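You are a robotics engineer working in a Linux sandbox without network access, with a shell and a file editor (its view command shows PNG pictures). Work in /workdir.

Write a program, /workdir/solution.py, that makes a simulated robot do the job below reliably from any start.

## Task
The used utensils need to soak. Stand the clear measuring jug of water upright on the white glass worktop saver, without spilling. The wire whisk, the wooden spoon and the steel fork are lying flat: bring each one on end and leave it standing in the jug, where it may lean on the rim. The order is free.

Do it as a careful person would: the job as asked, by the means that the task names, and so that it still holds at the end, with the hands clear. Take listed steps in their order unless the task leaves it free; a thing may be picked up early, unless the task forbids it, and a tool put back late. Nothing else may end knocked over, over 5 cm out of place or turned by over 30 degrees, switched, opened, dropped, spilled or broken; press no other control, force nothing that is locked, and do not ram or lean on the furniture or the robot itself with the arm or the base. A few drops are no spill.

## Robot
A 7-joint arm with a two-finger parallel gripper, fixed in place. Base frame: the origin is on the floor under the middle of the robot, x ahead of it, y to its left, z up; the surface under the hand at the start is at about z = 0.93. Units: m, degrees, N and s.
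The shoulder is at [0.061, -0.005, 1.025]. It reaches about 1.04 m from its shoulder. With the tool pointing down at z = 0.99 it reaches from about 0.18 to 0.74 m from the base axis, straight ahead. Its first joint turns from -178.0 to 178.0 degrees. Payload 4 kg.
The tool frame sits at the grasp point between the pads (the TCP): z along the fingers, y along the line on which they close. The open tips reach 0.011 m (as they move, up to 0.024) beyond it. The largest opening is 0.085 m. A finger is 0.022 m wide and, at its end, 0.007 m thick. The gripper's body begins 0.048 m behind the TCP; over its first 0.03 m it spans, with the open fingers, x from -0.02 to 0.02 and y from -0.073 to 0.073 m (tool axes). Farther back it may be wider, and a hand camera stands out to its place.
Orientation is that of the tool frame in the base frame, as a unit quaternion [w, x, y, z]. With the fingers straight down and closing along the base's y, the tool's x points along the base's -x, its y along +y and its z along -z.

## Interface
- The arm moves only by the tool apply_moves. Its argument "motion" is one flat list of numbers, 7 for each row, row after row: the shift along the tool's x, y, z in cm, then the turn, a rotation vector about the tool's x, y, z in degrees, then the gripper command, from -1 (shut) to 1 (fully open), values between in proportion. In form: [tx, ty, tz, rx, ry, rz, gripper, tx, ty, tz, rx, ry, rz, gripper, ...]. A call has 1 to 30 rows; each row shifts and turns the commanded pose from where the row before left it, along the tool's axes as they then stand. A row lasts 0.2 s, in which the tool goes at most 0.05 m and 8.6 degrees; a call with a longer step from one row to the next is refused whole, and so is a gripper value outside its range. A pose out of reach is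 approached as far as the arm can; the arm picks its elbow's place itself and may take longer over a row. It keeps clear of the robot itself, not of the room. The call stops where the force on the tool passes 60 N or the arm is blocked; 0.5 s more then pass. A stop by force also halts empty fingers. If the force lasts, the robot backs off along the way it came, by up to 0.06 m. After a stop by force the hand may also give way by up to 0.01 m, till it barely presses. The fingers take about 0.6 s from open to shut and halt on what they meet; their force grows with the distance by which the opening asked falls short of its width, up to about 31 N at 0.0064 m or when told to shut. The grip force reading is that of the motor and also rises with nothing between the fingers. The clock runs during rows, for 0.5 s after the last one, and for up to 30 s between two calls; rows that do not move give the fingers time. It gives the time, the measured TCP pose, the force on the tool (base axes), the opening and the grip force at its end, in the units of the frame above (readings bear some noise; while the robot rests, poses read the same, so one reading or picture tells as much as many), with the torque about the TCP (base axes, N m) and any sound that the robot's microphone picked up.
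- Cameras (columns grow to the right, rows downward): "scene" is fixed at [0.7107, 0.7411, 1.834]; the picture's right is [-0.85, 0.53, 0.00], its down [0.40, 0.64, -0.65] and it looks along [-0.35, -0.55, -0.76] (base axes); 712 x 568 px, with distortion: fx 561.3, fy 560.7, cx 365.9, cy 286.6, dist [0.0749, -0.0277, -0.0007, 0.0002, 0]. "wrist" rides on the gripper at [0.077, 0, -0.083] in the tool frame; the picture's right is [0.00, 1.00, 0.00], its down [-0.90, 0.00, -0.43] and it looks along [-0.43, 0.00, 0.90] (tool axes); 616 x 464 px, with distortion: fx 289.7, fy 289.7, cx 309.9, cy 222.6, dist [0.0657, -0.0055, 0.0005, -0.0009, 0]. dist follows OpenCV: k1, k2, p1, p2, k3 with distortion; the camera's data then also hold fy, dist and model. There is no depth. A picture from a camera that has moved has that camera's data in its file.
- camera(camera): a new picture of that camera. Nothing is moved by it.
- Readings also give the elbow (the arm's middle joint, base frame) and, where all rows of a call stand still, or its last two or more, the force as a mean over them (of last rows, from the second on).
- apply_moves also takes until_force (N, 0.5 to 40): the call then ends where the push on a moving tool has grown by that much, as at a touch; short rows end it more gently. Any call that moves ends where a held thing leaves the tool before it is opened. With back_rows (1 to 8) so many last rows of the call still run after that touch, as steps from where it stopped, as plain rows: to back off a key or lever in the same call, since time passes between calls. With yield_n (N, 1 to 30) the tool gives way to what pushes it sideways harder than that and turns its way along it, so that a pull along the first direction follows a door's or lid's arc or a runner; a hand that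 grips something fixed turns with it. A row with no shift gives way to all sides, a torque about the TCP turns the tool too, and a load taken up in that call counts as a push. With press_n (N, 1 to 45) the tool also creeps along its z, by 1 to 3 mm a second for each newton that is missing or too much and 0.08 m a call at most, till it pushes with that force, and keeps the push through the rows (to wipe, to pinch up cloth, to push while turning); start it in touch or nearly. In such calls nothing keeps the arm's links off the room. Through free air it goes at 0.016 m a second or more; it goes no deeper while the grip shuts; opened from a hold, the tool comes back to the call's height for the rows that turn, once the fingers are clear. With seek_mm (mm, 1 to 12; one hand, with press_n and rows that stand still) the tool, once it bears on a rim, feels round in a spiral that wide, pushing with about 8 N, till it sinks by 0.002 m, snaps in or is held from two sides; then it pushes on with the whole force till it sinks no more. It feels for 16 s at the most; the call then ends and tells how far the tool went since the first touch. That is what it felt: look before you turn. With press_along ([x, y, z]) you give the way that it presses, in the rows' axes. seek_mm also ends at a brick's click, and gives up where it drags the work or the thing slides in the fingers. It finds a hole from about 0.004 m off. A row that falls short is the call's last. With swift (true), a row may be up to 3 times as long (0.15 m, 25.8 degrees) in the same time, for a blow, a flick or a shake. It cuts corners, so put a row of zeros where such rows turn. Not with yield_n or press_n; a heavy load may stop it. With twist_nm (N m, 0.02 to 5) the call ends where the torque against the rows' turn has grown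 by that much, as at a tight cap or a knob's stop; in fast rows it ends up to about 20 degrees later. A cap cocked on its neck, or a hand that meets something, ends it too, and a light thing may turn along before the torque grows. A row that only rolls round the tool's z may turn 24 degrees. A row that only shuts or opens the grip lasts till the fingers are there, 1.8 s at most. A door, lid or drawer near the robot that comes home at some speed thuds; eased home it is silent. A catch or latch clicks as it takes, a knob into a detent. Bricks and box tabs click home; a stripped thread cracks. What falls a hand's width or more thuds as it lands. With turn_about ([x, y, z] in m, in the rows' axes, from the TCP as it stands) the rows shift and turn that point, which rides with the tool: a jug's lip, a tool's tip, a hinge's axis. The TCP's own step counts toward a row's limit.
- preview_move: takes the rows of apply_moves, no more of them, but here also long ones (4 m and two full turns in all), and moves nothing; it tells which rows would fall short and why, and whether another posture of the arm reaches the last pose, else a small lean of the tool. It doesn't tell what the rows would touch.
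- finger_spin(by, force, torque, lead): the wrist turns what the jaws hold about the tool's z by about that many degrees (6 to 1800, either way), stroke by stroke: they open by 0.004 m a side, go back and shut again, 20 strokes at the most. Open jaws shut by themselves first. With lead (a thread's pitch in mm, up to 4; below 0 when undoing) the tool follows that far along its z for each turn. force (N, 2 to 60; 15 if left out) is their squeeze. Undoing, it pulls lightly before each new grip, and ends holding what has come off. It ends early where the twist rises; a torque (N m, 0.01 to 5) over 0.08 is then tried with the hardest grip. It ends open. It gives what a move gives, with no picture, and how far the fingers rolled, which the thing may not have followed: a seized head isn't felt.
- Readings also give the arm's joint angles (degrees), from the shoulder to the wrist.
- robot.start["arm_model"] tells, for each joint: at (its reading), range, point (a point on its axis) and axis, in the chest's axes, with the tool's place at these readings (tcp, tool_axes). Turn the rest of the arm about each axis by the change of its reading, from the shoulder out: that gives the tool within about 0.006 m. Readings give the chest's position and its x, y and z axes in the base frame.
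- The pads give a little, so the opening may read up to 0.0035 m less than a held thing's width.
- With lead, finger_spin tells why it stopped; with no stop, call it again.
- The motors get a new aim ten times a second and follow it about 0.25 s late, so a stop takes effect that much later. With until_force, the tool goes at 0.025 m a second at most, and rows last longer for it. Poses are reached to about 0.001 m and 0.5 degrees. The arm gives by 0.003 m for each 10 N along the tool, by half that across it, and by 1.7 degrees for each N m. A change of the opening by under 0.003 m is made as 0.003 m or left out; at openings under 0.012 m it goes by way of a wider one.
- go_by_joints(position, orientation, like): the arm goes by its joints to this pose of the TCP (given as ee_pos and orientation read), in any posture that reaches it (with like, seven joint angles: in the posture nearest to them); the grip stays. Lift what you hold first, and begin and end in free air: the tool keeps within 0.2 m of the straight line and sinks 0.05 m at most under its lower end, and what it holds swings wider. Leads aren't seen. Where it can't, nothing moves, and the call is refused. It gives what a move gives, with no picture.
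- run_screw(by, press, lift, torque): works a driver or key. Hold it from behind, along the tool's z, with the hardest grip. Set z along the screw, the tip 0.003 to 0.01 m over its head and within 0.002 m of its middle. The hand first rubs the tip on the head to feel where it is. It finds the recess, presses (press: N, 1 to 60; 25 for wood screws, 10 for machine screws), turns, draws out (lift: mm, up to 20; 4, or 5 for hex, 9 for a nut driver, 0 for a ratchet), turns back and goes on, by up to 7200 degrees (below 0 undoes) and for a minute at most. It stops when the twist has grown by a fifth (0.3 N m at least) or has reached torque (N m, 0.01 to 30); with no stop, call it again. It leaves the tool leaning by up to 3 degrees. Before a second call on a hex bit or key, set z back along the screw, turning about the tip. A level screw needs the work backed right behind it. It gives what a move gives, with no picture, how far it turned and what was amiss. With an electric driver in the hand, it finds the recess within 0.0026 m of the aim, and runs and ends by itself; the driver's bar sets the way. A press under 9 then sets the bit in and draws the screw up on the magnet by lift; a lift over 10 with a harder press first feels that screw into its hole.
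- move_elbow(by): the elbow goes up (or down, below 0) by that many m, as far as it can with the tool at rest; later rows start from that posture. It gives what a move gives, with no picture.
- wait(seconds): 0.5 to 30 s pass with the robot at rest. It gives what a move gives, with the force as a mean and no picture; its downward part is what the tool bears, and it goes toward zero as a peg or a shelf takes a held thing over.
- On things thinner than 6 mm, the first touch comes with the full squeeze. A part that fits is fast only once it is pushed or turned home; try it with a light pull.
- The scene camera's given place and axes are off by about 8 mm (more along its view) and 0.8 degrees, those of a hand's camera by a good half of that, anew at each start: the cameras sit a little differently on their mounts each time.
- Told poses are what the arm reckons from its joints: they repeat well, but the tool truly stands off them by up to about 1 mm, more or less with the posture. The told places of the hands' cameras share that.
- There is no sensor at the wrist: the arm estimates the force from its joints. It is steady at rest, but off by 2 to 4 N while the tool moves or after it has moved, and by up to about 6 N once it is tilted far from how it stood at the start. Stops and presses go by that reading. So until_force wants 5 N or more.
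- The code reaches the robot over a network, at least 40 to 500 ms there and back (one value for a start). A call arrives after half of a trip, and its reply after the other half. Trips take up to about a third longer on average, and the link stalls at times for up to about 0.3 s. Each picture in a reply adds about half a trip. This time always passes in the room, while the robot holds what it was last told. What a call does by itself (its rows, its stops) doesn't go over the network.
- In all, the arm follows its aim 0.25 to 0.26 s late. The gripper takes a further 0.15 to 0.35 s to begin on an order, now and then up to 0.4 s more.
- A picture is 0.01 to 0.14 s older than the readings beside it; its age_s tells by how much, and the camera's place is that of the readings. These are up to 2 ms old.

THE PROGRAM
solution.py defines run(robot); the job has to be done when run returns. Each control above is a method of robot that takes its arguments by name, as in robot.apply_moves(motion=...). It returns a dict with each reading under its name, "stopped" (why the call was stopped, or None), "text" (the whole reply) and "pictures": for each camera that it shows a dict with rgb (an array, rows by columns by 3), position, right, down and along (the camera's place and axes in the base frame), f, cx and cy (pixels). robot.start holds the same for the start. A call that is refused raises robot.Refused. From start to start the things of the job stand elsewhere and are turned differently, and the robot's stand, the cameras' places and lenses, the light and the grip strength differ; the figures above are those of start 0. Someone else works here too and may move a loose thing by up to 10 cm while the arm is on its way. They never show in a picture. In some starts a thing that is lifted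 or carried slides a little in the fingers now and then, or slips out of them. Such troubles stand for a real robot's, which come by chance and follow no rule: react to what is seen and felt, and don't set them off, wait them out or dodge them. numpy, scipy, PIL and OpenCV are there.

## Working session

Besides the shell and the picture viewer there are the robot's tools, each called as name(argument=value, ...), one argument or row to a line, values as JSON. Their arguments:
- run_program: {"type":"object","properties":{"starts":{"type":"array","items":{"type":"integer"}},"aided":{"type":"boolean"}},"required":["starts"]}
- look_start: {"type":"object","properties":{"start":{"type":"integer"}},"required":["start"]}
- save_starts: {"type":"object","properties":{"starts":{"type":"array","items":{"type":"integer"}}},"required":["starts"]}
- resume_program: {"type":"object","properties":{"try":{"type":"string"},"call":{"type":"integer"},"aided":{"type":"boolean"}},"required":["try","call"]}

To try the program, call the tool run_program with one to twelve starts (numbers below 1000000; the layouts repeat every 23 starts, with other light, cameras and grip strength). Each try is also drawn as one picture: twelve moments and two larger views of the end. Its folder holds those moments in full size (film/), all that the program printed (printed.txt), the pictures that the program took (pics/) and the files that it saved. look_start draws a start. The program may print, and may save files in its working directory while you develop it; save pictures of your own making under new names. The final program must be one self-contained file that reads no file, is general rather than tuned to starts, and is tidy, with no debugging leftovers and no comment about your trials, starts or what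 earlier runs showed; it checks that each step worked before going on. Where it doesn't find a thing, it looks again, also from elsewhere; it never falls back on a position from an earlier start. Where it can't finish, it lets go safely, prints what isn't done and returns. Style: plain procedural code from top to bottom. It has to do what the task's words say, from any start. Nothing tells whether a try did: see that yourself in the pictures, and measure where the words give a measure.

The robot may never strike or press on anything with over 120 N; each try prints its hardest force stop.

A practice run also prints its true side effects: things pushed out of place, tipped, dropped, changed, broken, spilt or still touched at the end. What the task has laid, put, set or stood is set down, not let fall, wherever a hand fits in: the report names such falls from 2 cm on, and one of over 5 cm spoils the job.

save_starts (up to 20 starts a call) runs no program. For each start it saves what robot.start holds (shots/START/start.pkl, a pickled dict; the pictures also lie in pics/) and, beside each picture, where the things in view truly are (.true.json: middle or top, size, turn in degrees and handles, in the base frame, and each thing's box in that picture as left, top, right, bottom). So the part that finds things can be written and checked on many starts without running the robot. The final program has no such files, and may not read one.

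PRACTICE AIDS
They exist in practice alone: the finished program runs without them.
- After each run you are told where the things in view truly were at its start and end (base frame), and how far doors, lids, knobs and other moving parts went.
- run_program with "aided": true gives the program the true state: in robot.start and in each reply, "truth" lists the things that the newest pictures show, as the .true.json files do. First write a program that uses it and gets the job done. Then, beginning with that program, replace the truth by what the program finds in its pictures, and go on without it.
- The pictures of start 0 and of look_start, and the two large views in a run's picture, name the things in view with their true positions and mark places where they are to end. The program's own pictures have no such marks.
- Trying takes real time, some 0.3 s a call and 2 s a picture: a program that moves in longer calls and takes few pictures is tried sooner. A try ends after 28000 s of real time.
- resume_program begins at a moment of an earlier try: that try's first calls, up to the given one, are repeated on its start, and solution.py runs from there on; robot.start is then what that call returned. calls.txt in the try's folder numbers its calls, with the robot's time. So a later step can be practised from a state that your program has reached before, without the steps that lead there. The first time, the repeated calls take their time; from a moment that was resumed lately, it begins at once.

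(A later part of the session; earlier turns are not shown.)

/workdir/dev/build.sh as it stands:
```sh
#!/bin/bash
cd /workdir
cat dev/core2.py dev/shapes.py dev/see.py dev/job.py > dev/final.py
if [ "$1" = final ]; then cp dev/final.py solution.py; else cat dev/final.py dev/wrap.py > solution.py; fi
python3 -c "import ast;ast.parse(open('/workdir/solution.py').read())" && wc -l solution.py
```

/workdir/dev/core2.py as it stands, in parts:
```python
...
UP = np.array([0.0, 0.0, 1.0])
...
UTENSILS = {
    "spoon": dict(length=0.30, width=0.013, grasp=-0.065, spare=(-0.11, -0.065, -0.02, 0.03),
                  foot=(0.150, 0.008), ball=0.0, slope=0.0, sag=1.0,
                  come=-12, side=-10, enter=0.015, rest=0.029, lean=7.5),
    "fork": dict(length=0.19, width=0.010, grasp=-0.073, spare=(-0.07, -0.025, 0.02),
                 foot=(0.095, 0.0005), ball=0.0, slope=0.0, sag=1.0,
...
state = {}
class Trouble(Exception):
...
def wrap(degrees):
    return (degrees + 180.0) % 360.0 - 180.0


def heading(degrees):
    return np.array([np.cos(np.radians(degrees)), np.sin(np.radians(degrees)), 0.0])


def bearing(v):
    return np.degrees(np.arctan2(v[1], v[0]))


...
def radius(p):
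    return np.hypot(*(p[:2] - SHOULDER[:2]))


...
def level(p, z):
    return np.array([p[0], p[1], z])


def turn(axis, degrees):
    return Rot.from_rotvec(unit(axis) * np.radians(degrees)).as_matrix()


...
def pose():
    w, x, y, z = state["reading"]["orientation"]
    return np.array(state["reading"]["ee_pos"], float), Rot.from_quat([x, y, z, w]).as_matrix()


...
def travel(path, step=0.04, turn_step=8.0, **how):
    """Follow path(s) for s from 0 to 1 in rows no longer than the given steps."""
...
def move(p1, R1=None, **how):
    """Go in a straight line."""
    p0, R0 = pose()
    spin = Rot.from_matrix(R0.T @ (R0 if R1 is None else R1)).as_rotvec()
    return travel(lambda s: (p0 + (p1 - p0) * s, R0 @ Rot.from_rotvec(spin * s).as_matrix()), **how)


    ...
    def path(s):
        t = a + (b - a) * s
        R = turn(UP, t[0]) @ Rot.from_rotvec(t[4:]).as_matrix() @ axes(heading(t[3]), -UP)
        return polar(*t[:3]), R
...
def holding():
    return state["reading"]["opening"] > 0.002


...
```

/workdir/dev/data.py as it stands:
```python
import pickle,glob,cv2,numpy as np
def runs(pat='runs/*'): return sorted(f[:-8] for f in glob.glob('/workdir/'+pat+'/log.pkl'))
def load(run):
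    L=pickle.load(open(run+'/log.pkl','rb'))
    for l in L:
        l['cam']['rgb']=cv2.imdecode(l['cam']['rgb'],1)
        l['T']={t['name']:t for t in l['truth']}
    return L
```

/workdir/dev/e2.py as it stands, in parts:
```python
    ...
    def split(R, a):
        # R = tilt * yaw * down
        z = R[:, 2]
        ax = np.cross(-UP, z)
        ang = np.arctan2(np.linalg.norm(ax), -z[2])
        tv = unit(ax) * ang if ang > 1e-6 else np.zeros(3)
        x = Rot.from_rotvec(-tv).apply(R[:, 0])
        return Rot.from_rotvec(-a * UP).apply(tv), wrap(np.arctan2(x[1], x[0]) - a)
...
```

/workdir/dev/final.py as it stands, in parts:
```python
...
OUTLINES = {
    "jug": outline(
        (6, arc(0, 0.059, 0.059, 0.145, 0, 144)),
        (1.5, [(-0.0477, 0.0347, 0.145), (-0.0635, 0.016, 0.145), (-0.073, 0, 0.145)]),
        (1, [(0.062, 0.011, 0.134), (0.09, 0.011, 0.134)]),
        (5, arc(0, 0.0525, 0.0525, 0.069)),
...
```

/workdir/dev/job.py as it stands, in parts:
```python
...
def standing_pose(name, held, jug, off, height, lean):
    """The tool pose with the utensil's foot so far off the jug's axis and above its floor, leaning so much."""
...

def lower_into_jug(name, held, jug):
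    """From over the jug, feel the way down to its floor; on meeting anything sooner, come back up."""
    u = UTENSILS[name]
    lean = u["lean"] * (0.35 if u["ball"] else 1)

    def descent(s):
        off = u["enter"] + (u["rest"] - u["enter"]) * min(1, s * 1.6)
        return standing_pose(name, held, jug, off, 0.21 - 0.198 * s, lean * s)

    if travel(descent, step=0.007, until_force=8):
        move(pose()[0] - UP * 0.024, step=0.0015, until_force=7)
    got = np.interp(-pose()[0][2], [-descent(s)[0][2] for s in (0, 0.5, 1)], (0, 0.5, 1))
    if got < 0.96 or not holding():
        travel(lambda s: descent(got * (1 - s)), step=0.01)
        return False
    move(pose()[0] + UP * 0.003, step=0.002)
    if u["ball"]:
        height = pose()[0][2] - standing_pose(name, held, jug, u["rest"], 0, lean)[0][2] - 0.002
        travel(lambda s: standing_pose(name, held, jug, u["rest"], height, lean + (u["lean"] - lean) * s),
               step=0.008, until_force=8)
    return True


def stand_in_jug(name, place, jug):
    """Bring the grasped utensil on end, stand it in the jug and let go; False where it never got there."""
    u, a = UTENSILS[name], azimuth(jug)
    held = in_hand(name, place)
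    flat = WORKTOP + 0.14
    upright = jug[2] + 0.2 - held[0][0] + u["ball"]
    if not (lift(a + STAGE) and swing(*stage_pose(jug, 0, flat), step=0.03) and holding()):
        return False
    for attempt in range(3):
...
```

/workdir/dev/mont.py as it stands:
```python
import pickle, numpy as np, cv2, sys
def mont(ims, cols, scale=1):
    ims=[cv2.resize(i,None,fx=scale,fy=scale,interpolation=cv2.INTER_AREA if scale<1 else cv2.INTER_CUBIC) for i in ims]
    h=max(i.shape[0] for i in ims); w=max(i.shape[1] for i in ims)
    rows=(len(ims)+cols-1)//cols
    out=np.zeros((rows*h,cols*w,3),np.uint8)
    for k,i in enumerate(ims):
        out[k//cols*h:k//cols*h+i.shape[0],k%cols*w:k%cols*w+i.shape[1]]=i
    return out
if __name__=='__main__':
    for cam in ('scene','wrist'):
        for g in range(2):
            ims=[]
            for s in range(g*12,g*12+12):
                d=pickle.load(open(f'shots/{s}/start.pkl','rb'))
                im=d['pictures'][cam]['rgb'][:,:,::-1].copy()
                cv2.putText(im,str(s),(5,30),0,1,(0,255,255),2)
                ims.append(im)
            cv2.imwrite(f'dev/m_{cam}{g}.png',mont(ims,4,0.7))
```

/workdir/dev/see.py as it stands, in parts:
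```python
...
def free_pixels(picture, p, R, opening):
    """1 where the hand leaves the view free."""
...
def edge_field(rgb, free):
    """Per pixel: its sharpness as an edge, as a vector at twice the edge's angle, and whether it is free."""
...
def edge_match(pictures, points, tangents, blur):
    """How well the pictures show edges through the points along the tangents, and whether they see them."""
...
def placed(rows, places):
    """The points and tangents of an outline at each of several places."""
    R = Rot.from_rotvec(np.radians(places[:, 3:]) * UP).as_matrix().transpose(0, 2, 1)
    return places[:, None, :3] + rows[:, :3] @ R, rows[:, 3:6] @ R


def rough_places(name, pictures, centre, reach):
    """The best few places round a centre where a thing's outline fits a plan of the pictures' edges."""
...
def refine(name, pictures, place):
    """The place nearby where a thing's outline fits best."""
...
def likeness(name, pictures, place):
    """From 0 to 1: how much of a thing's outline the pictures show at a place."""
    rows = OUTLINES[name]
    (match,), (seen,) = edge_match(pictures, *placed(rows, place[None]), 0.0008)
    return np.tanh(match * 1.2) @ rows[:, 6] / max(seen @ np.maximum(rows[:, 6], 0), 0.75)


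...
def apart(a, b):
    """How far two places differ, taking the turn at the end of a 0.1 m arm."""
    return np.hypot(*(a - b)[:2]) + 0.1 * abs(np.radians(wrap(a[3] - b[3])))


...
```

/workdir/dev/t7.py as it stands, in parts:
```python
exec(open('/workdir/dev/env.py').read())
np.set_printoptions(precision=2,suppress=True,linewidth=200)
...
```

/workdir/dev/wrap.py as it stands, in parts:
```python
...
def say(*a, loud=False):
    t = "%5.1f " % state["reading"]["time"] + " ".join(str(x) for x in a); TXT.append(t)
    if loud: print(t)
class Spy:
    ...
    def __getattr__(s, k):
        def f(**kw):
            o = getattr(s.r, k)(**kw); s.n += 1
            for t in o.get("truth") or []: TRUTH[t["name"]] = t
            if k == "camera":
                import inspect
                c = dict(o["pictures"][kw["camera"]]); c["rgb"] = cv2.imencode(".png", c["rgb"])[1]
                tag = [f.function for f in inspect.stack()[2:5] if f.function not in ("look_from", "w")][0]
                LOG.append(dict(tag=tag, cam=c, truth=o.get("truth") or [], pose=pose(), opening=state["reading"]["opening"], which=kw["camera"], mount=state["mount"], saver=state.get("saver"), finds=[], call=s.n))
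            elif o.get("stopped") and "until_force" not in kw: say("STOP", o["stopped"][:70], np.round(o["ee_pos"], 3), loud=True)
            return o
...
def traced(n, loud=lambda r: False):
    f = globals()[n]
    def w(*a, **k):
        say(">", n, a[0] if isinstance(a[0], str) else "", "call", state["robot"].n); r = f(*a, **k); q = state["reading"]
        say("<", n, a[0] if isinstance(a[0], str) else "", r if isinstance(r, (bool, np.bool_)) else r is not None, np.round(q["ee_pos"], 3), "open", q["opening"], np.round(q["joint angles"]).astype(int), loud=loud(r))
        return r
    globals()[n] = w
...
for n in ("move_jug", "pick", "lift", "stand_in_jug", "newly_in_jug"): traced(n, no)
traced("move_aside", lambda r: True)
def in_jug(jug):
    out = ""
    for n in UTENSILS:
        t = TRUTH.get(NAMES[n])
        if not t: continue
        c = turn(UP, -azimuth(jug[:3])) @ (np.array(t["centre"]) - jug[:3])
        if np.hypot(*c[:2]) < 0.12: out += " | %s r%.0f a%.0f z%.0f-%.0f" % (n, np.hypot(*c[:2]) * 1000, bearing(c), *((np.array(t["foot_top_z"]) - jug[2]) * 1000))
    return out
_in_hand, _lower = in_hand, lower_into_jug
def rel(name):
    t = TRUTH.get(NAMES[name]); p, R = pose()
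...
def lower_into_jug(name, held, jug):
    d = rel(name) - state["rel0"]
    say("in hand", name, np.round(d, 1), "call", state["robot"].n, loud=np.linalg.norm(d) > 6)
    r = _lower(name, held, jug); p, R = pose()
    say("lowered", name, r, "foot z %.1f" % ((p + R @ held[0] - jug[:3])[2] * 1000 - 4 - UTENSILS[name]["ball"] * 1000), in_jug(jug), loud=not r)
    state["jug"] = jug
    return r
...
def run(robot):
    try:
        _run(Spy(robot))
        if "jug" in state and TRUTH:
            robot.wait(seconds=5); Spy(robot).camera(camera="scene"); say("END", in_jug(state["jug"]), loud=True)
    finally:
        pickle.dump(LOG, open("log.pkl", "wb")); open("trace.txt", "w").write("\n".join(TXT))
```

View /workdir/runs/017_start3/film.png

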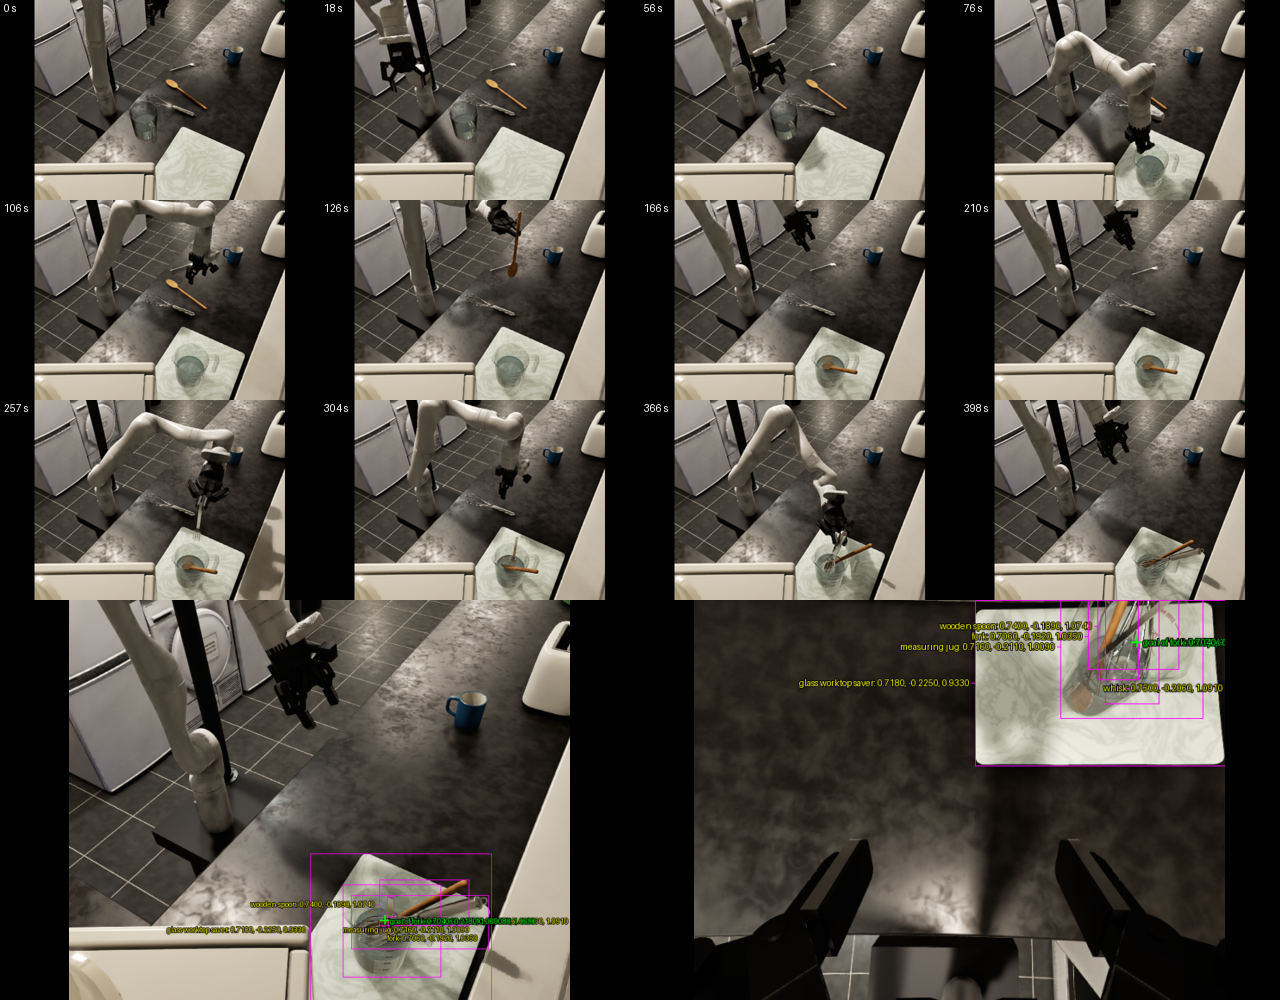

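```bash
cd /workdir; grep -h -E "^(after|end|touch|open)" runs/016_start9/printed.txt runs/016_start0/printed.txt | cut -c1-200; cat > dev/crop.py <<'E'
import sys,pickle,cv2,numpy as np; sys.path.insert(0,'dev')
from mont import mont
ims=[]
for spec in sys.argv[1:]:
    run,ks=spec.split(':'); L=pickle.load(open(run+'/log.pkl','rb'))
    for k in map(int,ks.split(',')):
        im=cv2.imdecode(L[k]['cam']['rgb'],1)[:,:,::-1]
        im=im[0:290,165:455] if L[k]['tag']!='stand_in_jug' else im[0:290,290:580]
        im=cv2.resize(im,(580,580),interpolation=cv2.INTER_CUBIC); cv2.putText(im,'%s %d %s'%(run[-12:],k,L[k]['tag']),(5,20),0,.6,(0,0,255),2); ims.append(im)
cv2.imwrite('dev/a.png',mont(ims,3,1))
E
python3 dev/crop.py runs/017_start3:15,25,32,30,31 runs/016_start9:47; sed -n 158,182p runs/017_start3/calls.txt | cut -c1-220
```

```text
touch True 0.6mm F[-0.1, 1.7, 0.4] | wo r50 a-11 z153 lean6 to-6 | jug [0 0] 0
open F[0.0, 1.8, -0.6] | wo r50 a-11 z152 lean8 to-9 | jug [0 0] 0
after F[0.1, 1.4, -1.0] | wo r50 a-11 z152 lean8 to-9 | jug [0 0] 0
after F[-0.2, 1.4, -0.2] | wo r50 a-11 z152 lean8 to-9 | jug [0 0] 0
touch True 4.6mm F[-0.8, 0.8, 0.3] | fo r46 a122 z99 ft[  3 194] | wo r50 a-11 z152 lean8 to-9 | jug [0 0] 0
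open F[-0.3, 0.5, -0.5] | fo r49 a121 z98 ft[  3 193] | wo r51 a-12 z152 lean7 to-3 | jug [0 0] 0
after F[-1.0, 2.5, 0.5] | fo r49 a121 z98 ft[  3 193] | wo r51 a-12 z152 lean7 to-3 | jug [0 0] 0
touch True -0.2mm F[0.8, 0.6, -0.9] | fo r49 a121 z98 ft[  3 193] | wo r51 a-12 z152 lean7 to-3 | wh r10 a92 z147 lean10 to29 | jug [0 0] 0
open F[-0.9, 0.5, -0.2] | fo r49 a121 z98 ft[  3 193] | wo r51 a-12 z152 lean7 to-3 | wh r48 a68 z151 lean42 to50 | jug [0 0] 0
after F[-0.3, 0.4, -0.2] | fo r49 a121 z98 ft[  3 193] | wo r51 a-12 z152 lean8 to-9 | wh r33 a63 z128 lean33 to45 | jug [0 0] 0
end F[-0.2, 0.3, 0.0] | fo r49 a121 z98 ft[  3 193] | wo r51 a-12 z152 lean8 to-9 | wh r33 a63 z128 lean33 to45 | jug [0 0] 0
touch True -0.9mm F[1.2, -3.4, 2.7] | wo r48 a-10 z152 lean10 to-9 | jug [0 0] 0
open F[0.6, -3.6, 1.2] | wo r51 a-10 z151 lean11 to-11 | jug [0 0] 0
after F[1.4, -2.0, 1.9] | wo r51 a-10 z151 lean11 to-11 | jug [0 0] 0
touch True 0.5mm F[1.9, -3.0, 1.4] | fo r46 a123 z99 ft[  3 194] | wo r51 a-10 z151 lean11 to-11 | jug [0 0] 0
open F[0.6, -2.6, 0.3] | fo r49 a124 z98 ft[  3 193] | wo r51 a-10 z151 lean11 to-11 | jug [0 0] 0
after F[-0.1, -2.6, 1.2] | fo r49 a124 z98 ft[  3 193] | wo r51 a-10 z151 lean11 to-11 | jug [0 0] 0
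touch True -1.1mm F[-0.1, -4.1, 2.0] | fo r49 a124 z98 ft[  3 193] | wo r51 a-10 z151 lean12 to-15 | wh r10 a98 z146 lean11 to27 | jug [0 0] 0
open F[-0.6, -4.2, 0.6] | fo r49 a124 z98 ft[  3 193] | wo r51 a-10 z151 lean12 to-15 | wh r47 a68 z151 lean42 to51 | jug [0 0] 0
after F[1.1, -2.4, 0.7] | fo r49 a124 z98 ft[  3 193] | wo r51 a-10 z151 lean12 to-15 | wh r34 a65 z128 lean32 to45 | jug [0 0] 0
end F[1.3, -2.3, 0.9] | fo r49 a124 z98 ft[  3 193] | wo r51 a-10 z151 lean12 to-15 | wh r34 a65 z128 lean32 to45 | jug [0 0] 0
158 323.8 s camera
159 326.2 s apply_moves
160 329.7 s apply_moves
161 331.3 s apply_moves
162 338.7 s apply_moves
163 342.4 s apply_moves
164 346.8 s apply_moves
165 348.3 s apply_moves
166 349.4 s wait
167 349.4 s camera
168 351.9 s apply_moves
169 355.4 s apply_moves
170 357.0 s apply_moves
171 365.6 s apply_moves
172 368.9 s apply_moves
173 369.9 s apply_moves
174 372.7 s apply_moves
175 374.5 s apply_moves
176 377.8 s apply_moves
177 379.3 s apply_moves
178 382.5 s apply_moves
179 383.4 s apply_moves
180 386.5 s go_by_joints
181 388.4 s apply_moves
182 389.4 s wait
```

View /workdir/dev/a.png

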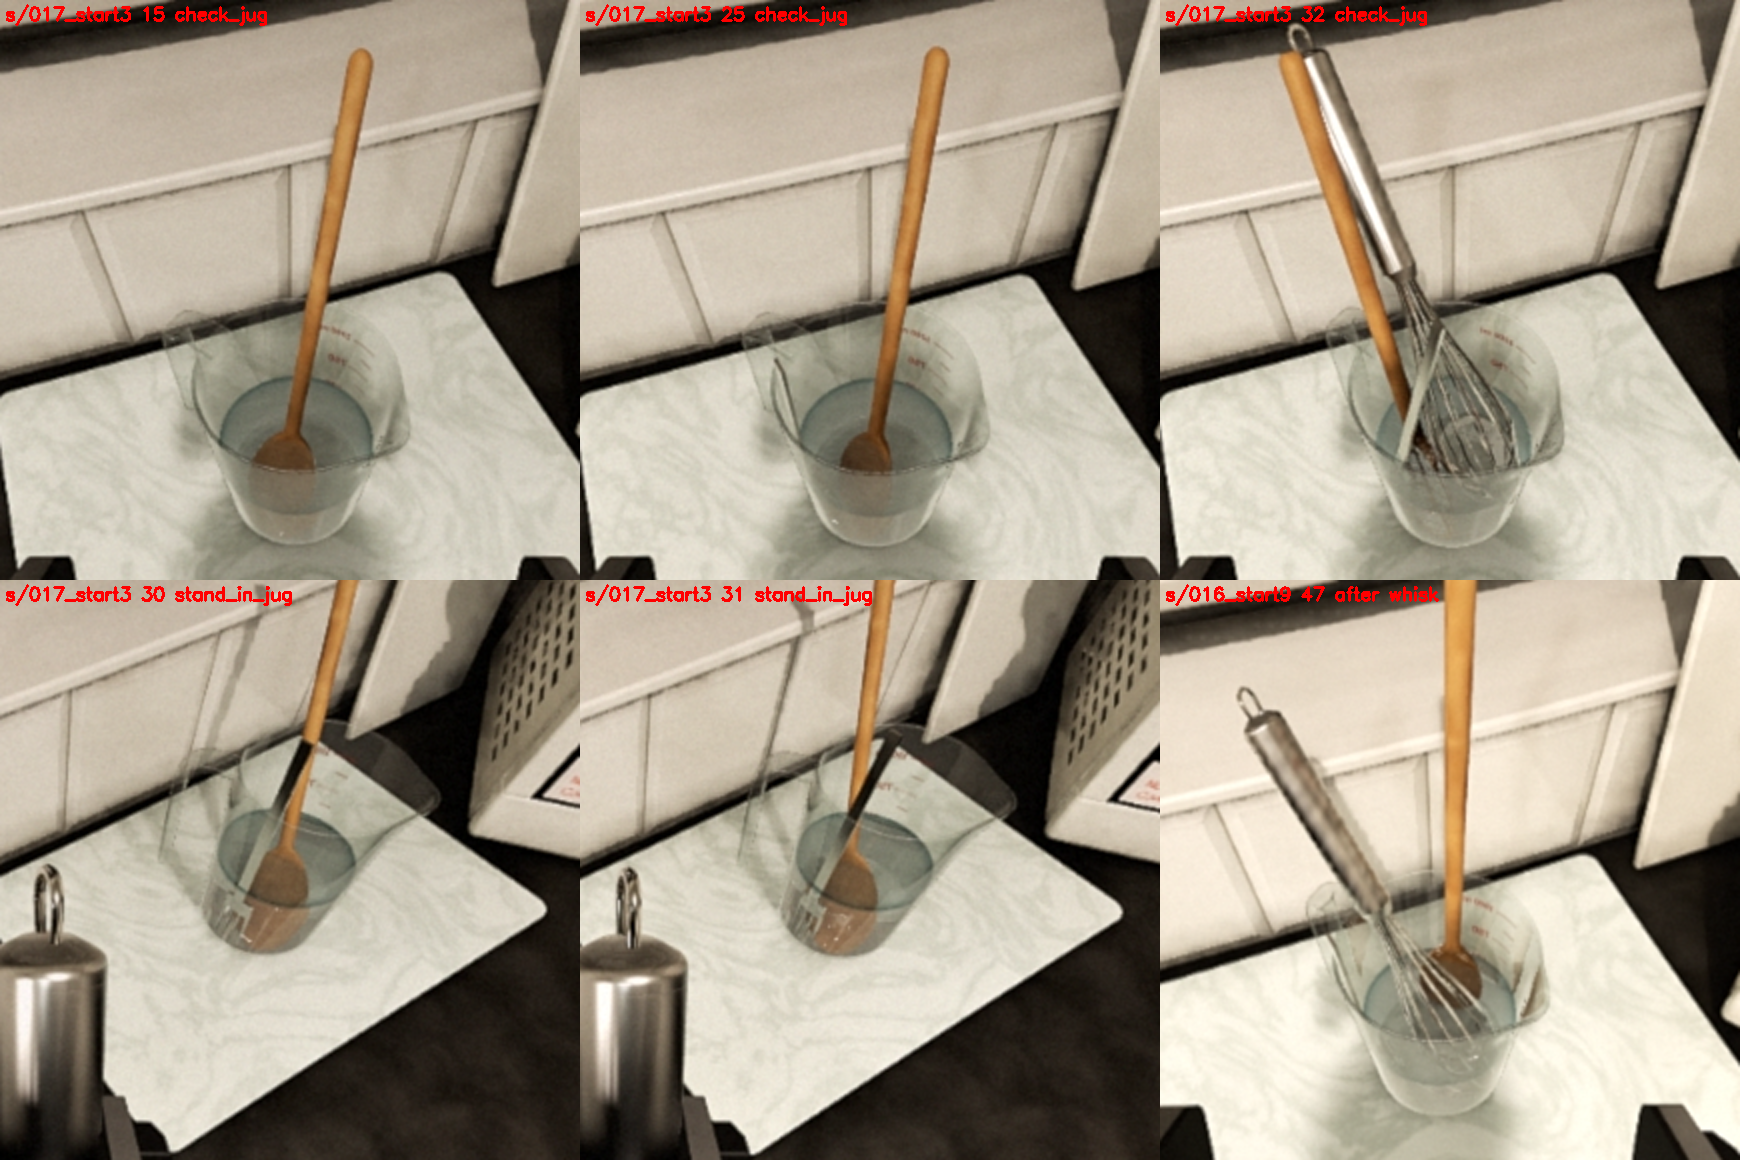

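```bash
cd /workdir; python3 - <<'E'
s=open('dev/job.py').read()
a=s.index('def lower_into_jug'); b=s.index('def stand_in_jug')
s=s[:a]+'''def lower_into_jug(name, held, jug):
    """Feel the way down to the jug's floor nearly upright, then lean to the rim; back up if stopped short."""
    u = UTENSILS[name]

    def descent(s):
        return standing_pose(name, held, jug, u["enter"], 0.21 * (1 - s), 0.3 * u["lean"] * s)

    if travel(lambda s: descent(0.94 * s), step=0.007, until_force=8):
        move(pose()[0] - UP * 0.024, step=0.0015, until_force=7)
    height = pose()[0][2] - descent(1)[0][2]
    if height > 0.02 or not holding():
        travel(lambda s: descent((1 - height / 0.21) * (1 - s)), step=0.01)
        return False
    move(pose()[0] + UP * 0.003, step=0.002)
    travel(lambda s: standing_pose(name, held, jug, u["enter"] + (u["rest"] - u["enter"]) * s, height + 0.0015,
                                   u["lean"] * (0.3 + 0.7 * s)), step=0.005, until_force=8)
    return True


'''+s[b:]
open('dev/job.py','w').write(s)
s=open('dev/core2.py').read()
s=s.replace("enter=0.015, rest=0.029, lean=7.5","enter=0.018, rest=0.033, lean=7.0")
open('dev/core2.py','w').write(s)
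s=open('dev/wrap.py').read()
s=s.replace('''        if np.hypot(*c[:2]) < 0.12: out += " | %s r%.0f a%.0f z%.0f-%.0f" % (n, np.hypot(*c[:2]) * 1000, bearing(c), *((np.array(t["foot_top_z"]) - jug[2]) * 1000))''',
'''        if np.hypot(*c[:2]) < 0.12:
            out += " | %s r%.0f a%.0f z%.0f..%.0f" % (n[:2], np.hypot(*c[:2]) * 1000, bearing(c), *((np.array(t["foot_top_z"]) - jug[2]) * 1000))
            if t.get("handles"):
                h = np.array(t["handles"][0]) - t["centre"]; out += " L%.0f" % np.degrees(np.arctan2(np.hypot(*h[:2]), h[2]))''')
s=s.replace('''            elif o.get("stopped")''','''            elif state.get("watch") is not None: say("  ", k, np.round(o["contact_force"], 0), (o["stopped"] or "")[:20], in_jug(state["watch"]))
            if k != "camera" and o.get("stopped")''')
s=s.replace("    r = _lower(name, held, jug); p, R = pose()","    state['watch'] = jug; r = _lower(name, held, jug); p, R = pose()")
s=s.replace('''traced("move_aside"''','''_home = go_home
def go_home(a):
    state["watch"] = None; _home(a)
traced("move_aside"''')
s=s.replace('''            robot.wait(seconds=5); Spy''','''            Spy(robot).wait(seconds=5); Spy''')
open('dev/wrap.py','w').write(s)
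E
dev/build.sh
```

```text
948 solution.py
```

run_program(
  starts=[3,10,5],
  aided=true,
)

```text
start 3: the program ran to its end; ended at 520 s after 272 calls; force stops 0; side effects: none; picture: runs/018_start3/film.png
truly, at the start (base frame, m): measuring jug middle [0.445, -0.134, 1.002], turned -30.0 degrees; glass worktop saver middle [0.718, -0.225, 0.933], turned -179.0 degrees; whisk middle [0.454, 0.059, 0.957], turned -175.0 degrees; wooden spoon middle [0.478, 0.19, 0.938], turned 163.0 degrees; fork middle [0.362, 0.401, 0.935], turned 52.0 degrees
truly, at the end (base frame, m): measuring jug middle [0.716, -0.212, 1.009], turned 36.0 degrees; glass worktop saver middle [0.718, -0.225, 0.933], turned -179.0 degrees; whisk middle [0.727, -0.196, 1.065], turned -136.0 degrees; wooden spoon middle [0.749, -0.244, 1.088], turned 148.0 degrees; fork middle [0.695, -0.175, 1.034], turned -79.0 degrees
truly, parts that move: upper microwave door turns from 0 (shut) to 100 (open) degrees: 0 at the start, 0 to 0 on the way, 0 at the end; lower microwave door turns from 0 (shut) to 100 (open) degrees: 0 at the start, 0 to 0 on the way, 0 at the end; lower microwave power dial turns from 0 (shut) to 180 (open) degrees: 180 at the start, 180 to 180 on the way, 180 at the end; blind slat turns from -2 (shut) to 62 (open) degrees: 0 at the start, 0 to 0 on the way, 0 at the end; blind slat turns from -2 (shut) to 62 (open) degrees: 0 at the start, 0 to 0 on the way, 0 at the end; blind slat turns from -2 (shut) to 62 (open) degrees: 0 at the start, 0 to 0 on the way, 0 at the end; pan cupboard right door turns from 0 (shut) to 100 (open) degrees: 0 at the start, 0 to 0 on the way, 0 at the end; blind slat turns from -2 (shut) to 62 (open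) degrees: 0 at the start, 0 to 0 on the way, 0 at the end
199.0 STOP stopped in row 14: the held thing left the tool; the commanded pose is [0.436 0.245 1.058]
202.1 < stand_in_jug fork False [0.436 0.245 1.058] open 0.0 [ 23  20 -15  81   5  80  91]
257.2 in hand fork [-0.7  0.5  7.4] call 126
308.9 locate whisk pick #29 0.46 next 0.40 err 39.8 -3.2 -0.4 NONE
308.9 < pick whisk False [0.54  0.069 0.989] open 0.0847 [ 7 26 -1 83  0 71 -2]
349.2 STOP stopped in row 4: the held thing left the tool; the commanded pose is  [0.574 0.051 1.37 ]
355.1 < stand_in_jug whisk False [0.524 0.118 1.221] open 0.0 [ 15  28   3  37  -2 115 -44]
397.8 < move_aside whisk False [0.696 0.092 0.959] open 0.0415 [ 10  51   7  42  -6  87 -59]
431.4 STOP stopped in row 5: the held thing left the tool; the commanded pose is  [0.676 0.102 1.019]
432.6 < lift  False [0.676 0.102 1.019] open 0.0 [ 11  47   4  40  -3  93 -61]
432.6 < stand_in_jug whisk False [0.676 0.102 1.019] open 0.0 [ 11  47   4  40  -3  93 -61]
479.6 in hand whisk [-1.7 -0.9  5.7] call 256
Done: the jug is on the saver with all three utensils in it.
514.4 END  | sp r51 a-11 z2..300 L12 | fo r45 a121 z3..192 | wh r32 a64 z-12..267 L33

start 10: the program ran to its end; ended at 375 s after 179 calls; force stops 0; side effects: none; picture: runs/018_start10/film.png
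truly, at the start (base frame, m): measuring jug middle [0.315, 0.031, 1.002], turned -90.0 degrees; glass worktop saver middle [0.641, -0.133, 0.933], turned -177.0 degrees; whisk middle [0.466, 0.219, 0.957], turned 8.0 degrees; wooden spoon middle [0.535, 0.336, 0.938], turned -175.0 degrees; fork middle [0.491, 0.515, 0.935], turned 146.0 degrees
truly, at the end (base frame, m): measuring jug middle [0.653, -0.126, 1.009], turned 41.0 degrees; glass worktop saver middle [0.641, -0.133, 0.933], turned -177.0 degrees; whisk middle [0.663, -0.11, 1.065], turned -132.0 degrees; wooden spoon middle [0.688, -0.157, 1.088], turned 156.0 degrees; fork middle [0.63, -0.095, 1.033], turned -76.0 degrees
truly, parts that move: upper microwave door turns from 0 (shut) to 100 (open) degrees: 0 at the start, 0 to 0 on the way, 0 at the end; lower microwave door turns from 0 (shut) to 100 (open) degrees: 0 at the start, 0 to 0 on the way, 0 at the end; lower microwave power dial turns from 0 (shut) to 180 (open) degrees: 180 at the start, 180 to 180 on the way, 180 at the end; lower microwave timer dial turns from 0 (shut) to 300 (open) degrees: 0 at the start, 0 to 0 on the way, 0 at the end; blind slat turns from -2 (shut) to 62 (open) degrees: 0 at the start, 0 to 0 on the way, 0 at the end; blind slat turns from -2 (shut) to 62 (open) degrees: 0 at the start, 0 to 0 on the way, 0 at the end; blind slat turns from -2 (shut) to 62 (open) degrees: 0 at the start, 0 to 0 on the way, 0 at the end; blind slat turns from -2 (shut) to 62 (open) degrees: 0 at the start, 0 to 0 on the way, 0 at the end
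203.2 STOP stopped in row 3: the held thing left the tool; the commanded pose is  [0.546 0.467 0.974]
204.6 < lift  False [0.546 0.467 0.974] open 0.0 [ 43  58  -5  25   4  96 -79]
204.6 < stand_in_jug fork False [0.546 0.467 0.974] open 0.0 [ 43  58  -5  25   4  96 -79]
256.9 in hand fork [-6.1 -0.1 12.1] call 125
Done: the jug is on the saver with all three utensils in it.
368.9 END  | sp r50 a-10 z3..300 L10 | fo r44 a119 z3..189 | wh r35 a66 z-12..268 L32

start 5: the program ran to its end; ended at 596 s after 300 calls; force stops 0; side effects: none; picture: runs/018_start5/film.png
truly, at the start (base frame, m): measuring jug middle [0.351, -0.207, 1.002], turned 108.0 degrees; glass worktop saver middle [0.718, -0.175, 0.933], turned -179.0 degrees; whisk middle [0.416, 0.179, 0.957], turned 159.0 degrees; wooden spoon middle [0.509, 0.317, 0.938], turned -177.0 degrees; fork middle [0.506, 0.5, 0.935], turned -106.0 degrees
truly, at the end (base frame, m): measuring jug middle [0.73, -0.165, 1.009], turned 38.0 degrees; glass worktop saver middle [0.718, -0.175, 0.933], turned -179.0 degrees; whisk middle [0.733, -0.141, 1.064], turned -120.0 degrees; wooden spoon middle [0.765, -0.195, 1.088], turned 154.0 degrees; fork middle [0.704, -0.128, 1.036], turned -74.0 degrees
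truly, parts that move: upper microwave door turns from 0 (shut) to 100 (open) degrees: 0 at the start, 0 to 0 on the way, 0 at the end; lower microwave door turns from 0 (shut) to 100 (open) degrees: 0 at the start, 0 to 0 on the way, 0 at the end; lower microwave power dial turns from 0 (shut) to 180 (open) degrees: 180 at the start, 180 to 180 on the way, 180 at the end; lower microwave timer dial turns from 0 (shut) to 300 (open) degrees: 0 at the start, 0 to 0 on the way, 0 at the end; blind slat turns from -2 (shut) to 62 (open) degrees: 0 at the start, 0 to 0 on the way, 0 at the end; blind slat turns from -2 (shut) to 62 (open) degrees: 0 at the start, 0 to 0 on the way, 0 at the end; blind slat turns from -2 (shut) to 62 (open) degrees: 0 at the start, 0 to 0 on the way, 0 at the end
213.9 < move_aside fork False [0.48  0.401 0.955] open 0.0316 [ 34  42 -19  63  12  76  22]
257.6 locate jug stand_in_jug #24 0.43 next 0.00 err -0.5 -1.7 -122.2 
295.0 < newly_in_jug  False [ 0.555 -0.131  1.246] open 0.0852 [ -6  -7   8 100   2  34   0]
304.0 locate fork survey #27 0.59 next 0.50 err -138.2 223.7 -18.8 
318.7 locate fork pick #28 0.38 next 0.38 err -153.1 234.8 -16.8 NONE
318.7 < pick fork False [0.872 0.046 1.092] open 0.0852 [ 2 54 -8 21  8 72 82]
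318.7 < move_aside fork False [0.872 0.046 1.092] open 0.0852 [ 2 54 -8 21  8 72 82]
329.9 locate fork survey #30 0.59 next 0.52 err -149.2 227.0 -18.8 
345.4 locate fork pick #31 0.38 next 0.37 err -166.6 238.7 -16.9 NONE
345.4 < pick fork False [0.871 0.058 1.092] open 0.0852 [ 3 54 -7 21  7 72 82]
345.4 < move_aside fork False [0.871 0.058 1.092] open 0.0852 [ 3 54 -7 21  7 72 82]
358.1 locate fork survey #33 0.58 next 0.48 err -141.2 224.5 -18.9 NONE
376.6 locate fork survey #38 0.59 next 0.50 err -575.4 -549.5 -105.8 
392.8 locate fork pick #39 0.46 next 0.36 err -525.2 -504.9 -106.1 NONE
392.8 < pick fork False [0.092 0.273 1.088] open 0.0852 [ 46  -5 -33 102  -3  82 -79]
404.6 locate fork survey #41 0.56 next 0.51 err -144.5 225.3 -18.9 NONE
423.1 locate fork survey #46 0.58 next 0.56 err -572.7 -540.4 -106.0 
439.0 locate fork pick #47 0.50 next 0.40 err -524.5 -502.1 -106.2 NONE
439.0 < pick fork False [0.103 0.275 1.092] open 0.0852 [ 46  -5 -32 102  -2  82 -78]
450.7 locate fork survey #49 0.55 next 0.50 err -144.1 225.4 -18.9 NONE
469.9 locate fork survey #54 0.56 next 0.52 err -572.1 -541.6 -105.5 NONE
492.4 locate fork survey #60 0.49 next 0.48 err 62.9 -568.2 -106.1 NONE
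505.7 < newly_in_jug  False [ 0.555 -0.131  1.247] open 0.0852 [ -3  -8  10 100   4  34  -3]
515.3 locate fork survey #63 0.59 next 0.51 err -140.2 224.1 -18.9 
Not done: fork
590.0 END  | sp r53 a-9 z2..300 L11 | fo r47 a120 z4..194 | wh r37 a78 z-15..269 L31
```

```bash
cd /workdir; cat > dev/env.py <<'E'
import sys,time,os; sys.path.insert(0,'/workdir/dev')
from data import *
from mont import mont
for f in ('core2','shapes','see','job'): exec(open('/workdir/dev/%s.py'%f).read())
np.set_printoptions(precision=2,suppress=True,linewidth=200)
N={'saver':'glass worktop saver','jug':'measuring jug','spoon':'wooden spoon','fork':'fork','whisk':'whisk'}
def true(T,n):
    t=T[N[n]]; c=np.array(t['centre'])-(0.0145*heading(t['yaw']) if n=='jug' else 0)
    return np.array([c[0],c[1],t['foot_top_z'][0],t['yaw']])
def err(p,t,n=''):
    d=turn(UP,-t[3])@level(p[:3]-t[:3],0); y=wrap(p[3]-t[3])
    if n=='saver': y=wrap(2*y)/2
    return '%5.1f %5.1f %5.1f'%(d[0]*1e3,d[1]*1e3,y)
def prep(l):
    picture=dict(l['cam'])
    picture["grey"] = cv2.GaussianBlur(picture["rgb"].astype(np.float32).mean(2), (0, 0), 0.7)
    picture["free"] = free_pixels(picture, *l['pose'], l['opening'])
    picture["field"] = edge_field(picture["rgb"], picture["free"])
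    return picture
def setup(L):
    l=[l for l in L if l.get('saver') is not None][0]; state.update(mount=l['mount'],saver=l['saver'])
E
cat > dev/t8.py <<'E'
# cache candidates for every logged utensil search (all three utensils on survey sets)
exec(open('/workdir/dev/env.py').read())
import multiprocessing as mp
cv2.setNumThreads(1)
def work(run):
    if os.path.exists(run+'/cands.pkl') and len(sys.argv)<3: return
    L=load(run); setup(L); out=[]
    for k,l in enumerate(L):
        F=[f for f in l['finds'] if f['name']!='jug']
        if not F: continue
        f=F[0]; S=L[k+1-f['n']:k+1]; P=[prep(x) for x in S]; T={}
        for x in S: T.update(x['T'])
        for n in UTENSILS if f['reach']>.5 else [f['name']]:
            t=true(T,n) if N[n] in T else None
            lying=t is not None and T[N[n]]['foot_top_z'][1]<1.02
            for rank,c in enumerate(rough_places(n,P,f['centre'],f['reach'])):
                c=refine(n,P,c); ok=lying and apart(c,t)<0.015
                if not ok and lying and np.hypot(*(c-t)[:2])<0.03 and abs(wrap(c[3]-t[3]))<20: continue
                out.append(dict(run=run,k=k,n=f['n'],name=n,tag=l['tag'],rank=rank,place=c,ok=ok,lying=lying))
    pickle.dump(out,open(run+'/cands.pkl','wb'))
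if __name__=='__main__':
    with mp.Pool(2) as p: p.map(work,runs(sys.argv[1]),1)
E
time OMP_NUM_THREADS=1 python3 dev/t8.py 'runs/01[78]*'
cat > dev/t9.py <<'E'
exec(open('/workdir/dev/env.py').read())
rowsout={n:[] for n in UTENSILS}
for run in runs(sys.argv[1]):
    L=load(run); setup(L); cache={}
    for c in pickle.load(open(run+'/cands.pkl','rb')):
        P=[cache.setdefault(i,None) or cache.__setitem__(i,prep(L[i])) or cache[i] for i in range(c['k']+1-c['n'],c['k']+1)]
        rows=OUTLINES[c['name']]; (m,),(s,)=edge_match(P,*placed(rows,c['place'][None]),0.0008)
        c.update(m=m,s=s,like=likeness(c['name'],P,c['place'])); rowsout[c['name']].append(c)
pickle.dump(rowsout,open('/tmp/c.pkl','wb'))
for n,C in rowsout.items():
    w=OUTLINES[n][:,6]; h=len(w)//2; cut=np.r_[0,np.nonzero(np.diff(w[:h]))[0]+1,h]
    def show(c):
        m=np.tanh(c['m']*1.2); m=(m[:h]+m[h:])/2
        print('  ',c['ok'],c['run'][-11:],c['k'],c['tag'][:4],c['rank'],'%.2f'%c['like'],c['place'][[0,1,3]],np.array([m[a:b].mean() for a,b in zip(cut,cut[1:])]))
    best={}
    for c in C:
        key=(c['run'],c['k'],c['ok'])
        if key not in best or c['like']>best[key]['like']: best[key]=c
    print(n,'true',sum(c['ok'] for c in best.values()),'missed',[(r[-10:],k) for (r,k,ok),c in best.items() if not ok and c['lying'] and (r,k,True) not in best])
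    for c in sorted([c for c in best.values() if c['ok']],key=lambda c:c['like'])[:4]: show(c)
    for c in sorted([c for c in best.values() if not c['ok']],key=lambda c:-c['like'])[:6]: show(c)
E
python3 dev/t9.py 'runs/01[78]*'
```

```text
spoon true 16 missed []
   True /018_start5 13 pick 0 0.73 [  0.51   0.32 183.35] [ 0.88  0.92  0.22 -0.02]
   True 018_start10 13 pick 0 0.86 [  0.53   0.33 184.51] [0.87 0.92 0.5  0.01]
   True /017_start3 13 pick 0 0.86 [  0.48   0.19 162.64] [0.86 0.91 0.48 0.01]
   True /018_start3 13 pick 0 0.86 [  0.48   0.19 162.68] [ 0.86  0.9   0.42 -0.01]
   False /018_start3 11 surv 3 0.71 [  0.87  -0.16 270.32] [0.99 0.32 0.04 0.52]
   False /018_start3 21 surv 1 0.71 [  0.87  -0.16 270.42] [0.99 0.28 0.04 0.54]
   False /017_start3 17 surv 1 0.69 [  0.87  -0.16 270.39] [0.99 0.26 0.01 0.57]
   False /018_start3 17 surv 1 0.67 [  0.87  -0.16 270.32] [0.99 0.17 0.03 0.64]
   False 018_start10 27 surv 1 0.66 [ 0.88 -0.02 90.1 ] [ 0.94  0.38 -0.04  0.  ]
   False 018_start10 17 surv 1 0.66 [ 0.88 -0.03 90.19] [0.95 0.33 0.01 0.  ]
fork true 32 missed []
   True 018_start10 23 pick 0 0.73 [  0.49   0.51 144.94] [ 0.83  0.42  0.72  0.82 -0.11 -0.06  0.17]
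   True 018_start10 19 pick 0 0.74 [  0.49   0.51 145.48] [ 0.85  0.38  0.73  0.83  0.01 -0.08  0.08]
   True /018_start3 23 pick 0 0.75 [  0.49   0.21 320.82] [ 0.86  0.25  0.86  0.84  0.09 -0.03 -0.08]
   True /017_start3 19 pick 0 0.75 [ 0.36  0.4  52.48] [ 0.88  0.29  0.85  0.84 -0.02 -0.01  0.07]
   False /018_start5 6 get_ 4 0.63 [  0.88   0.27 267.  ] [ 0.98 -0.28  0.61  0.54  0.    0.32  0.19]
   False 018_start10 6 get_ 5 0.62 [  0.88   0.25 266.73] [ 0.92 -0.23  0.59  0.56  0.    0.3   0.12]
   False /018_start5 63 surv 1 0.59 [  0.88   0.07 267.13] [ 0.85 -0.36  0.83  0.41  0.    0.51  0.09]
   False /018_start5 38 surv 10 0.59 [  0.02   0.27 180.18] [ 0.86 -0.    0.23  0.    0.56  0.   -0.06]
   False /018_start5 27 surv 1 0.59 [  0.88   0.07 267.22] [ 0.85 -0.36  0.84  0.4   0.    0.47  0.11]
   False /018_start5 17 surv 3 0.59 [  0.88   0.06 267.13] [ 0.85 -0.36  0.85  0.42  0.    0.52  0.13]
whisk true 48 missed [('018_start3', 29)]
   True /018_start3 38 pick 0 0.61 [  0.67  -0.04 126.53] [0.67 0.64 0.01 0.62 0.   0.  ]
   True /018_start3 37 pick 0 0.63 [  0.67  -0.04 126.86] [0.82 0.49 0.58 0.62 0.25 0.01]
   True /018_start3 21 surv 0 0.65 [  0.46   0.06 185.44] [ 0.96  0.94 -0.49  0.58  0.27  0.02]
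   True /018_start3 36 surv 0 0.66 [  0.67  -0.04 127.72] [ 0.81 -0.07  0.64  0.57  0.72 -0.11]
   False 018_start10 11 surv 1 0.66 [  0.07   0.24 179.24] [ 0.85  0.99 -0.34  0.17  0.   -0.28]
   False 018_start10 21 surv 1 0.66 [  0.07   0.24 179.34] [ 0.87  0.97 -0.37  0.17  0.   -0.22]
   False 018_start10 17 surv 1 0.65 [  0.07   0.25 179.07] [ 0.85  0.99 -0.37  0.16  0.   -0.23]
   False 018_start10 27 surv 1 0.65 [  0.07   0.25 179.11] [ 0.85  0.98 -0.37  0.16  0.   -0.22]
   False /018_start5 33 surv 1 0.63 [  0.07   0.24 178.38] [ 0.83  0.98 -0.36  0.16  0.   -0.18]
   False /018_start5 30 surv 2 0.63 [  0.07   0.24 178.84] [ 0.83  0.98 -0.38  0.16  0.   -0.15]
real	3m48.614s
user	6m31.640s
sys	0m3.173s
```

```bash
cd /workdir; cat > dev/t10.py <<'E'
exec(open('/workdir/dev/env.py').read())
R=pickle.load(open('/tmp/c.pkl','rb'))
def sc(c,mode,k):
    rows=OUTLINES[c['name']]; w=rows[:,6]; h=len(w)//2; m=np.tanh(c['m']*1.2)
    first=np.nonzero(np.diff(w[:h]))[0][0]+1; main=np.tile(np.arange(h)<first,2); rest=(w>0)&~main; neg=w<0
    if mode&1: ms=np.tile(np.minimum(m[:h],m[h:]),2)*.5+m*.5
    else: ms=m
    a=max(np.average(ms[main],weights=w[main]),0); b=max(np.average(ms[rest],weights=w[rest]),0); n=np.average(np.maximum(m[neg],0) if mode&2 else m[neg],weights=-w[neg])
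    return np.sqrt(a*b)-k*n
for mode in (0,1,2,3):
  for k in (.2,.5):
    o='%d %.1f'%(mode,k)
    for n,C in R.items():
        C=[c for c in C if radius(c['place'])<RM] if (RM:=float(sys.argv[1])) else C
        far=[c for c in C if c['tag']!='pick' or c['s'].mean()>.9]
        best={}
        for c in far:
            if c['ok']: best[c['run'],c['k']]=max(best.get((c['run'],c['k']),-9),sc(c,mode,k))
        t=np.sort(list(best.values()))[:2]; f=max([c for c in far if not c['ok']],key=lambda c:sc(c,mode,k))
        o+=' | %s %s %.2f %s'%(n,t,sc(f,mode,k),f['place'][:2])
    print(o)
E
python3 dev/t10.py 9; python3 dev/t10.py .79
```

```text
0 0.2 | spoon [0.91 0.91] 0.70 [0.47 0.22] | fork [0.72 0.72] 0.48 [ 0.88 -0.15] | whisk [0.63 0.64] 0.49 [ 0.67 -0.04]
0 0.5 | spoon [0.88 0.88] 0.84 [0.47 0.22] | fork [0.72 0.72] 0.47 [0.11 0.23] | whisk [0.62 0.63] 0.57 [0.42 0.18]
1 0.2 | spoon [0.89 0.9 ] 0.62 [0.46 0.22] | fork [0.69 0.7 ] 0.41 [ 0.88 -0.15] | whisk [0.54 0.58] 0.40 [0.49 0.19]
1 0.5 | spoon [0.87 0.87] 0.75 [0.47 0.22] | fork [0.69 0.7 ] 0.36 [0.08 0.24] | whisk [0.53 0.56] 0.47 [0.07 0.24]
2 0.2 | spoon [0.89 0.9 ] 0.62 [0.42 0.18] | fork [0.7 0.7] 0.48 [ 0.88 -0.15] | whisk [0.62 0.63] 0.48 [ 0.54 -0.5 ]
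2 0.5 | spoon [0.85 0.86] 0.61 [0.47 0.22] | fork [0.67 0.67] 0.41 [0.59 0.34] | whisk [0.61 0.61] 0.48 [ 0.54 -0.5 ]
3 0.2 | spoon [0.88 0.89] 0.57 [0.46 0.22] | fork [0.67 0.68] 0.41 [ 0.88 -0.15] | whisk [0.53 0.55] 0.39 [ 0.54 -0.5 ]
3 0.5 | spoon [0.84 0.85] 0.57 [0.46 0.22] | fork [0.64 0.65] 0.34 [ 0.88 -0.15] | whisk [0.52 0.54] 0.39 [ 0.54 -0.5 ]
0 0.2 | spoon [0.91 0.91] 0.70 [0.47 0.22] | fork [0.72 0.72] 0.47 [ 0.65 -0.01] | whisk [0.63 0.64] 0.49 [ 0.67 -0.04]
0 0.5 | spoon [0.88 0.88] 0.84 [0.47 0.22] | fork [0.72 0.72] 0.47 [0.11 0.23] | whisk [0.62 0.63] 0.57 [0.42 0.18]
1 0.2 | spoon [0.89 0.9 ] 0.62 [0.46 0.22] | fork [0.69 0.7 ] 0.40 [0.43 0.22] | whisk [0.54 0.58] 0.40 [0.49 0.19]
1 0.5 | spoon [0.87 0.87] 0.75 [0.47 0.22] | fork [0.69 0.7 ] 0.36 [0.08 0.24] | whisk [0.53 0.56] 0.47 [0.07 0.24]
2 0.2 | spoon [0.89 0.9 ] 0.62 [0.42 0.18] | fork [0.7 0.7] 0.46 [ 0.65 -0.01] | whisk [0.62 0.63] 0.48 [ 0.54 -0.5 ]
2 0.5 | spoon [0.85 0.86] 0.61 [0.47 0.22] | fork [0.67 0.67] 0.41 [0.59 0.34] | whisk [0.61 0.61] 0.48 [ 0.54 -0.5 ]
3 0.2 | spoon [0.88 0.89] 0.57 [0.46 0.22] | fork [0.67 0.68] 0.39 [0.43 0.22] | whisk [0.53 0.55] 0.39 [ 0.54 -0.5 ]
3 0.5 | spoon [0.84 0.85] 0.57 [0.46 0.22] | fork [0.64 0.65] 0.30 [0.59 0.34] | whisk [0.52 0.54] 0.39 [ 0.54 -0.5 ]
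```

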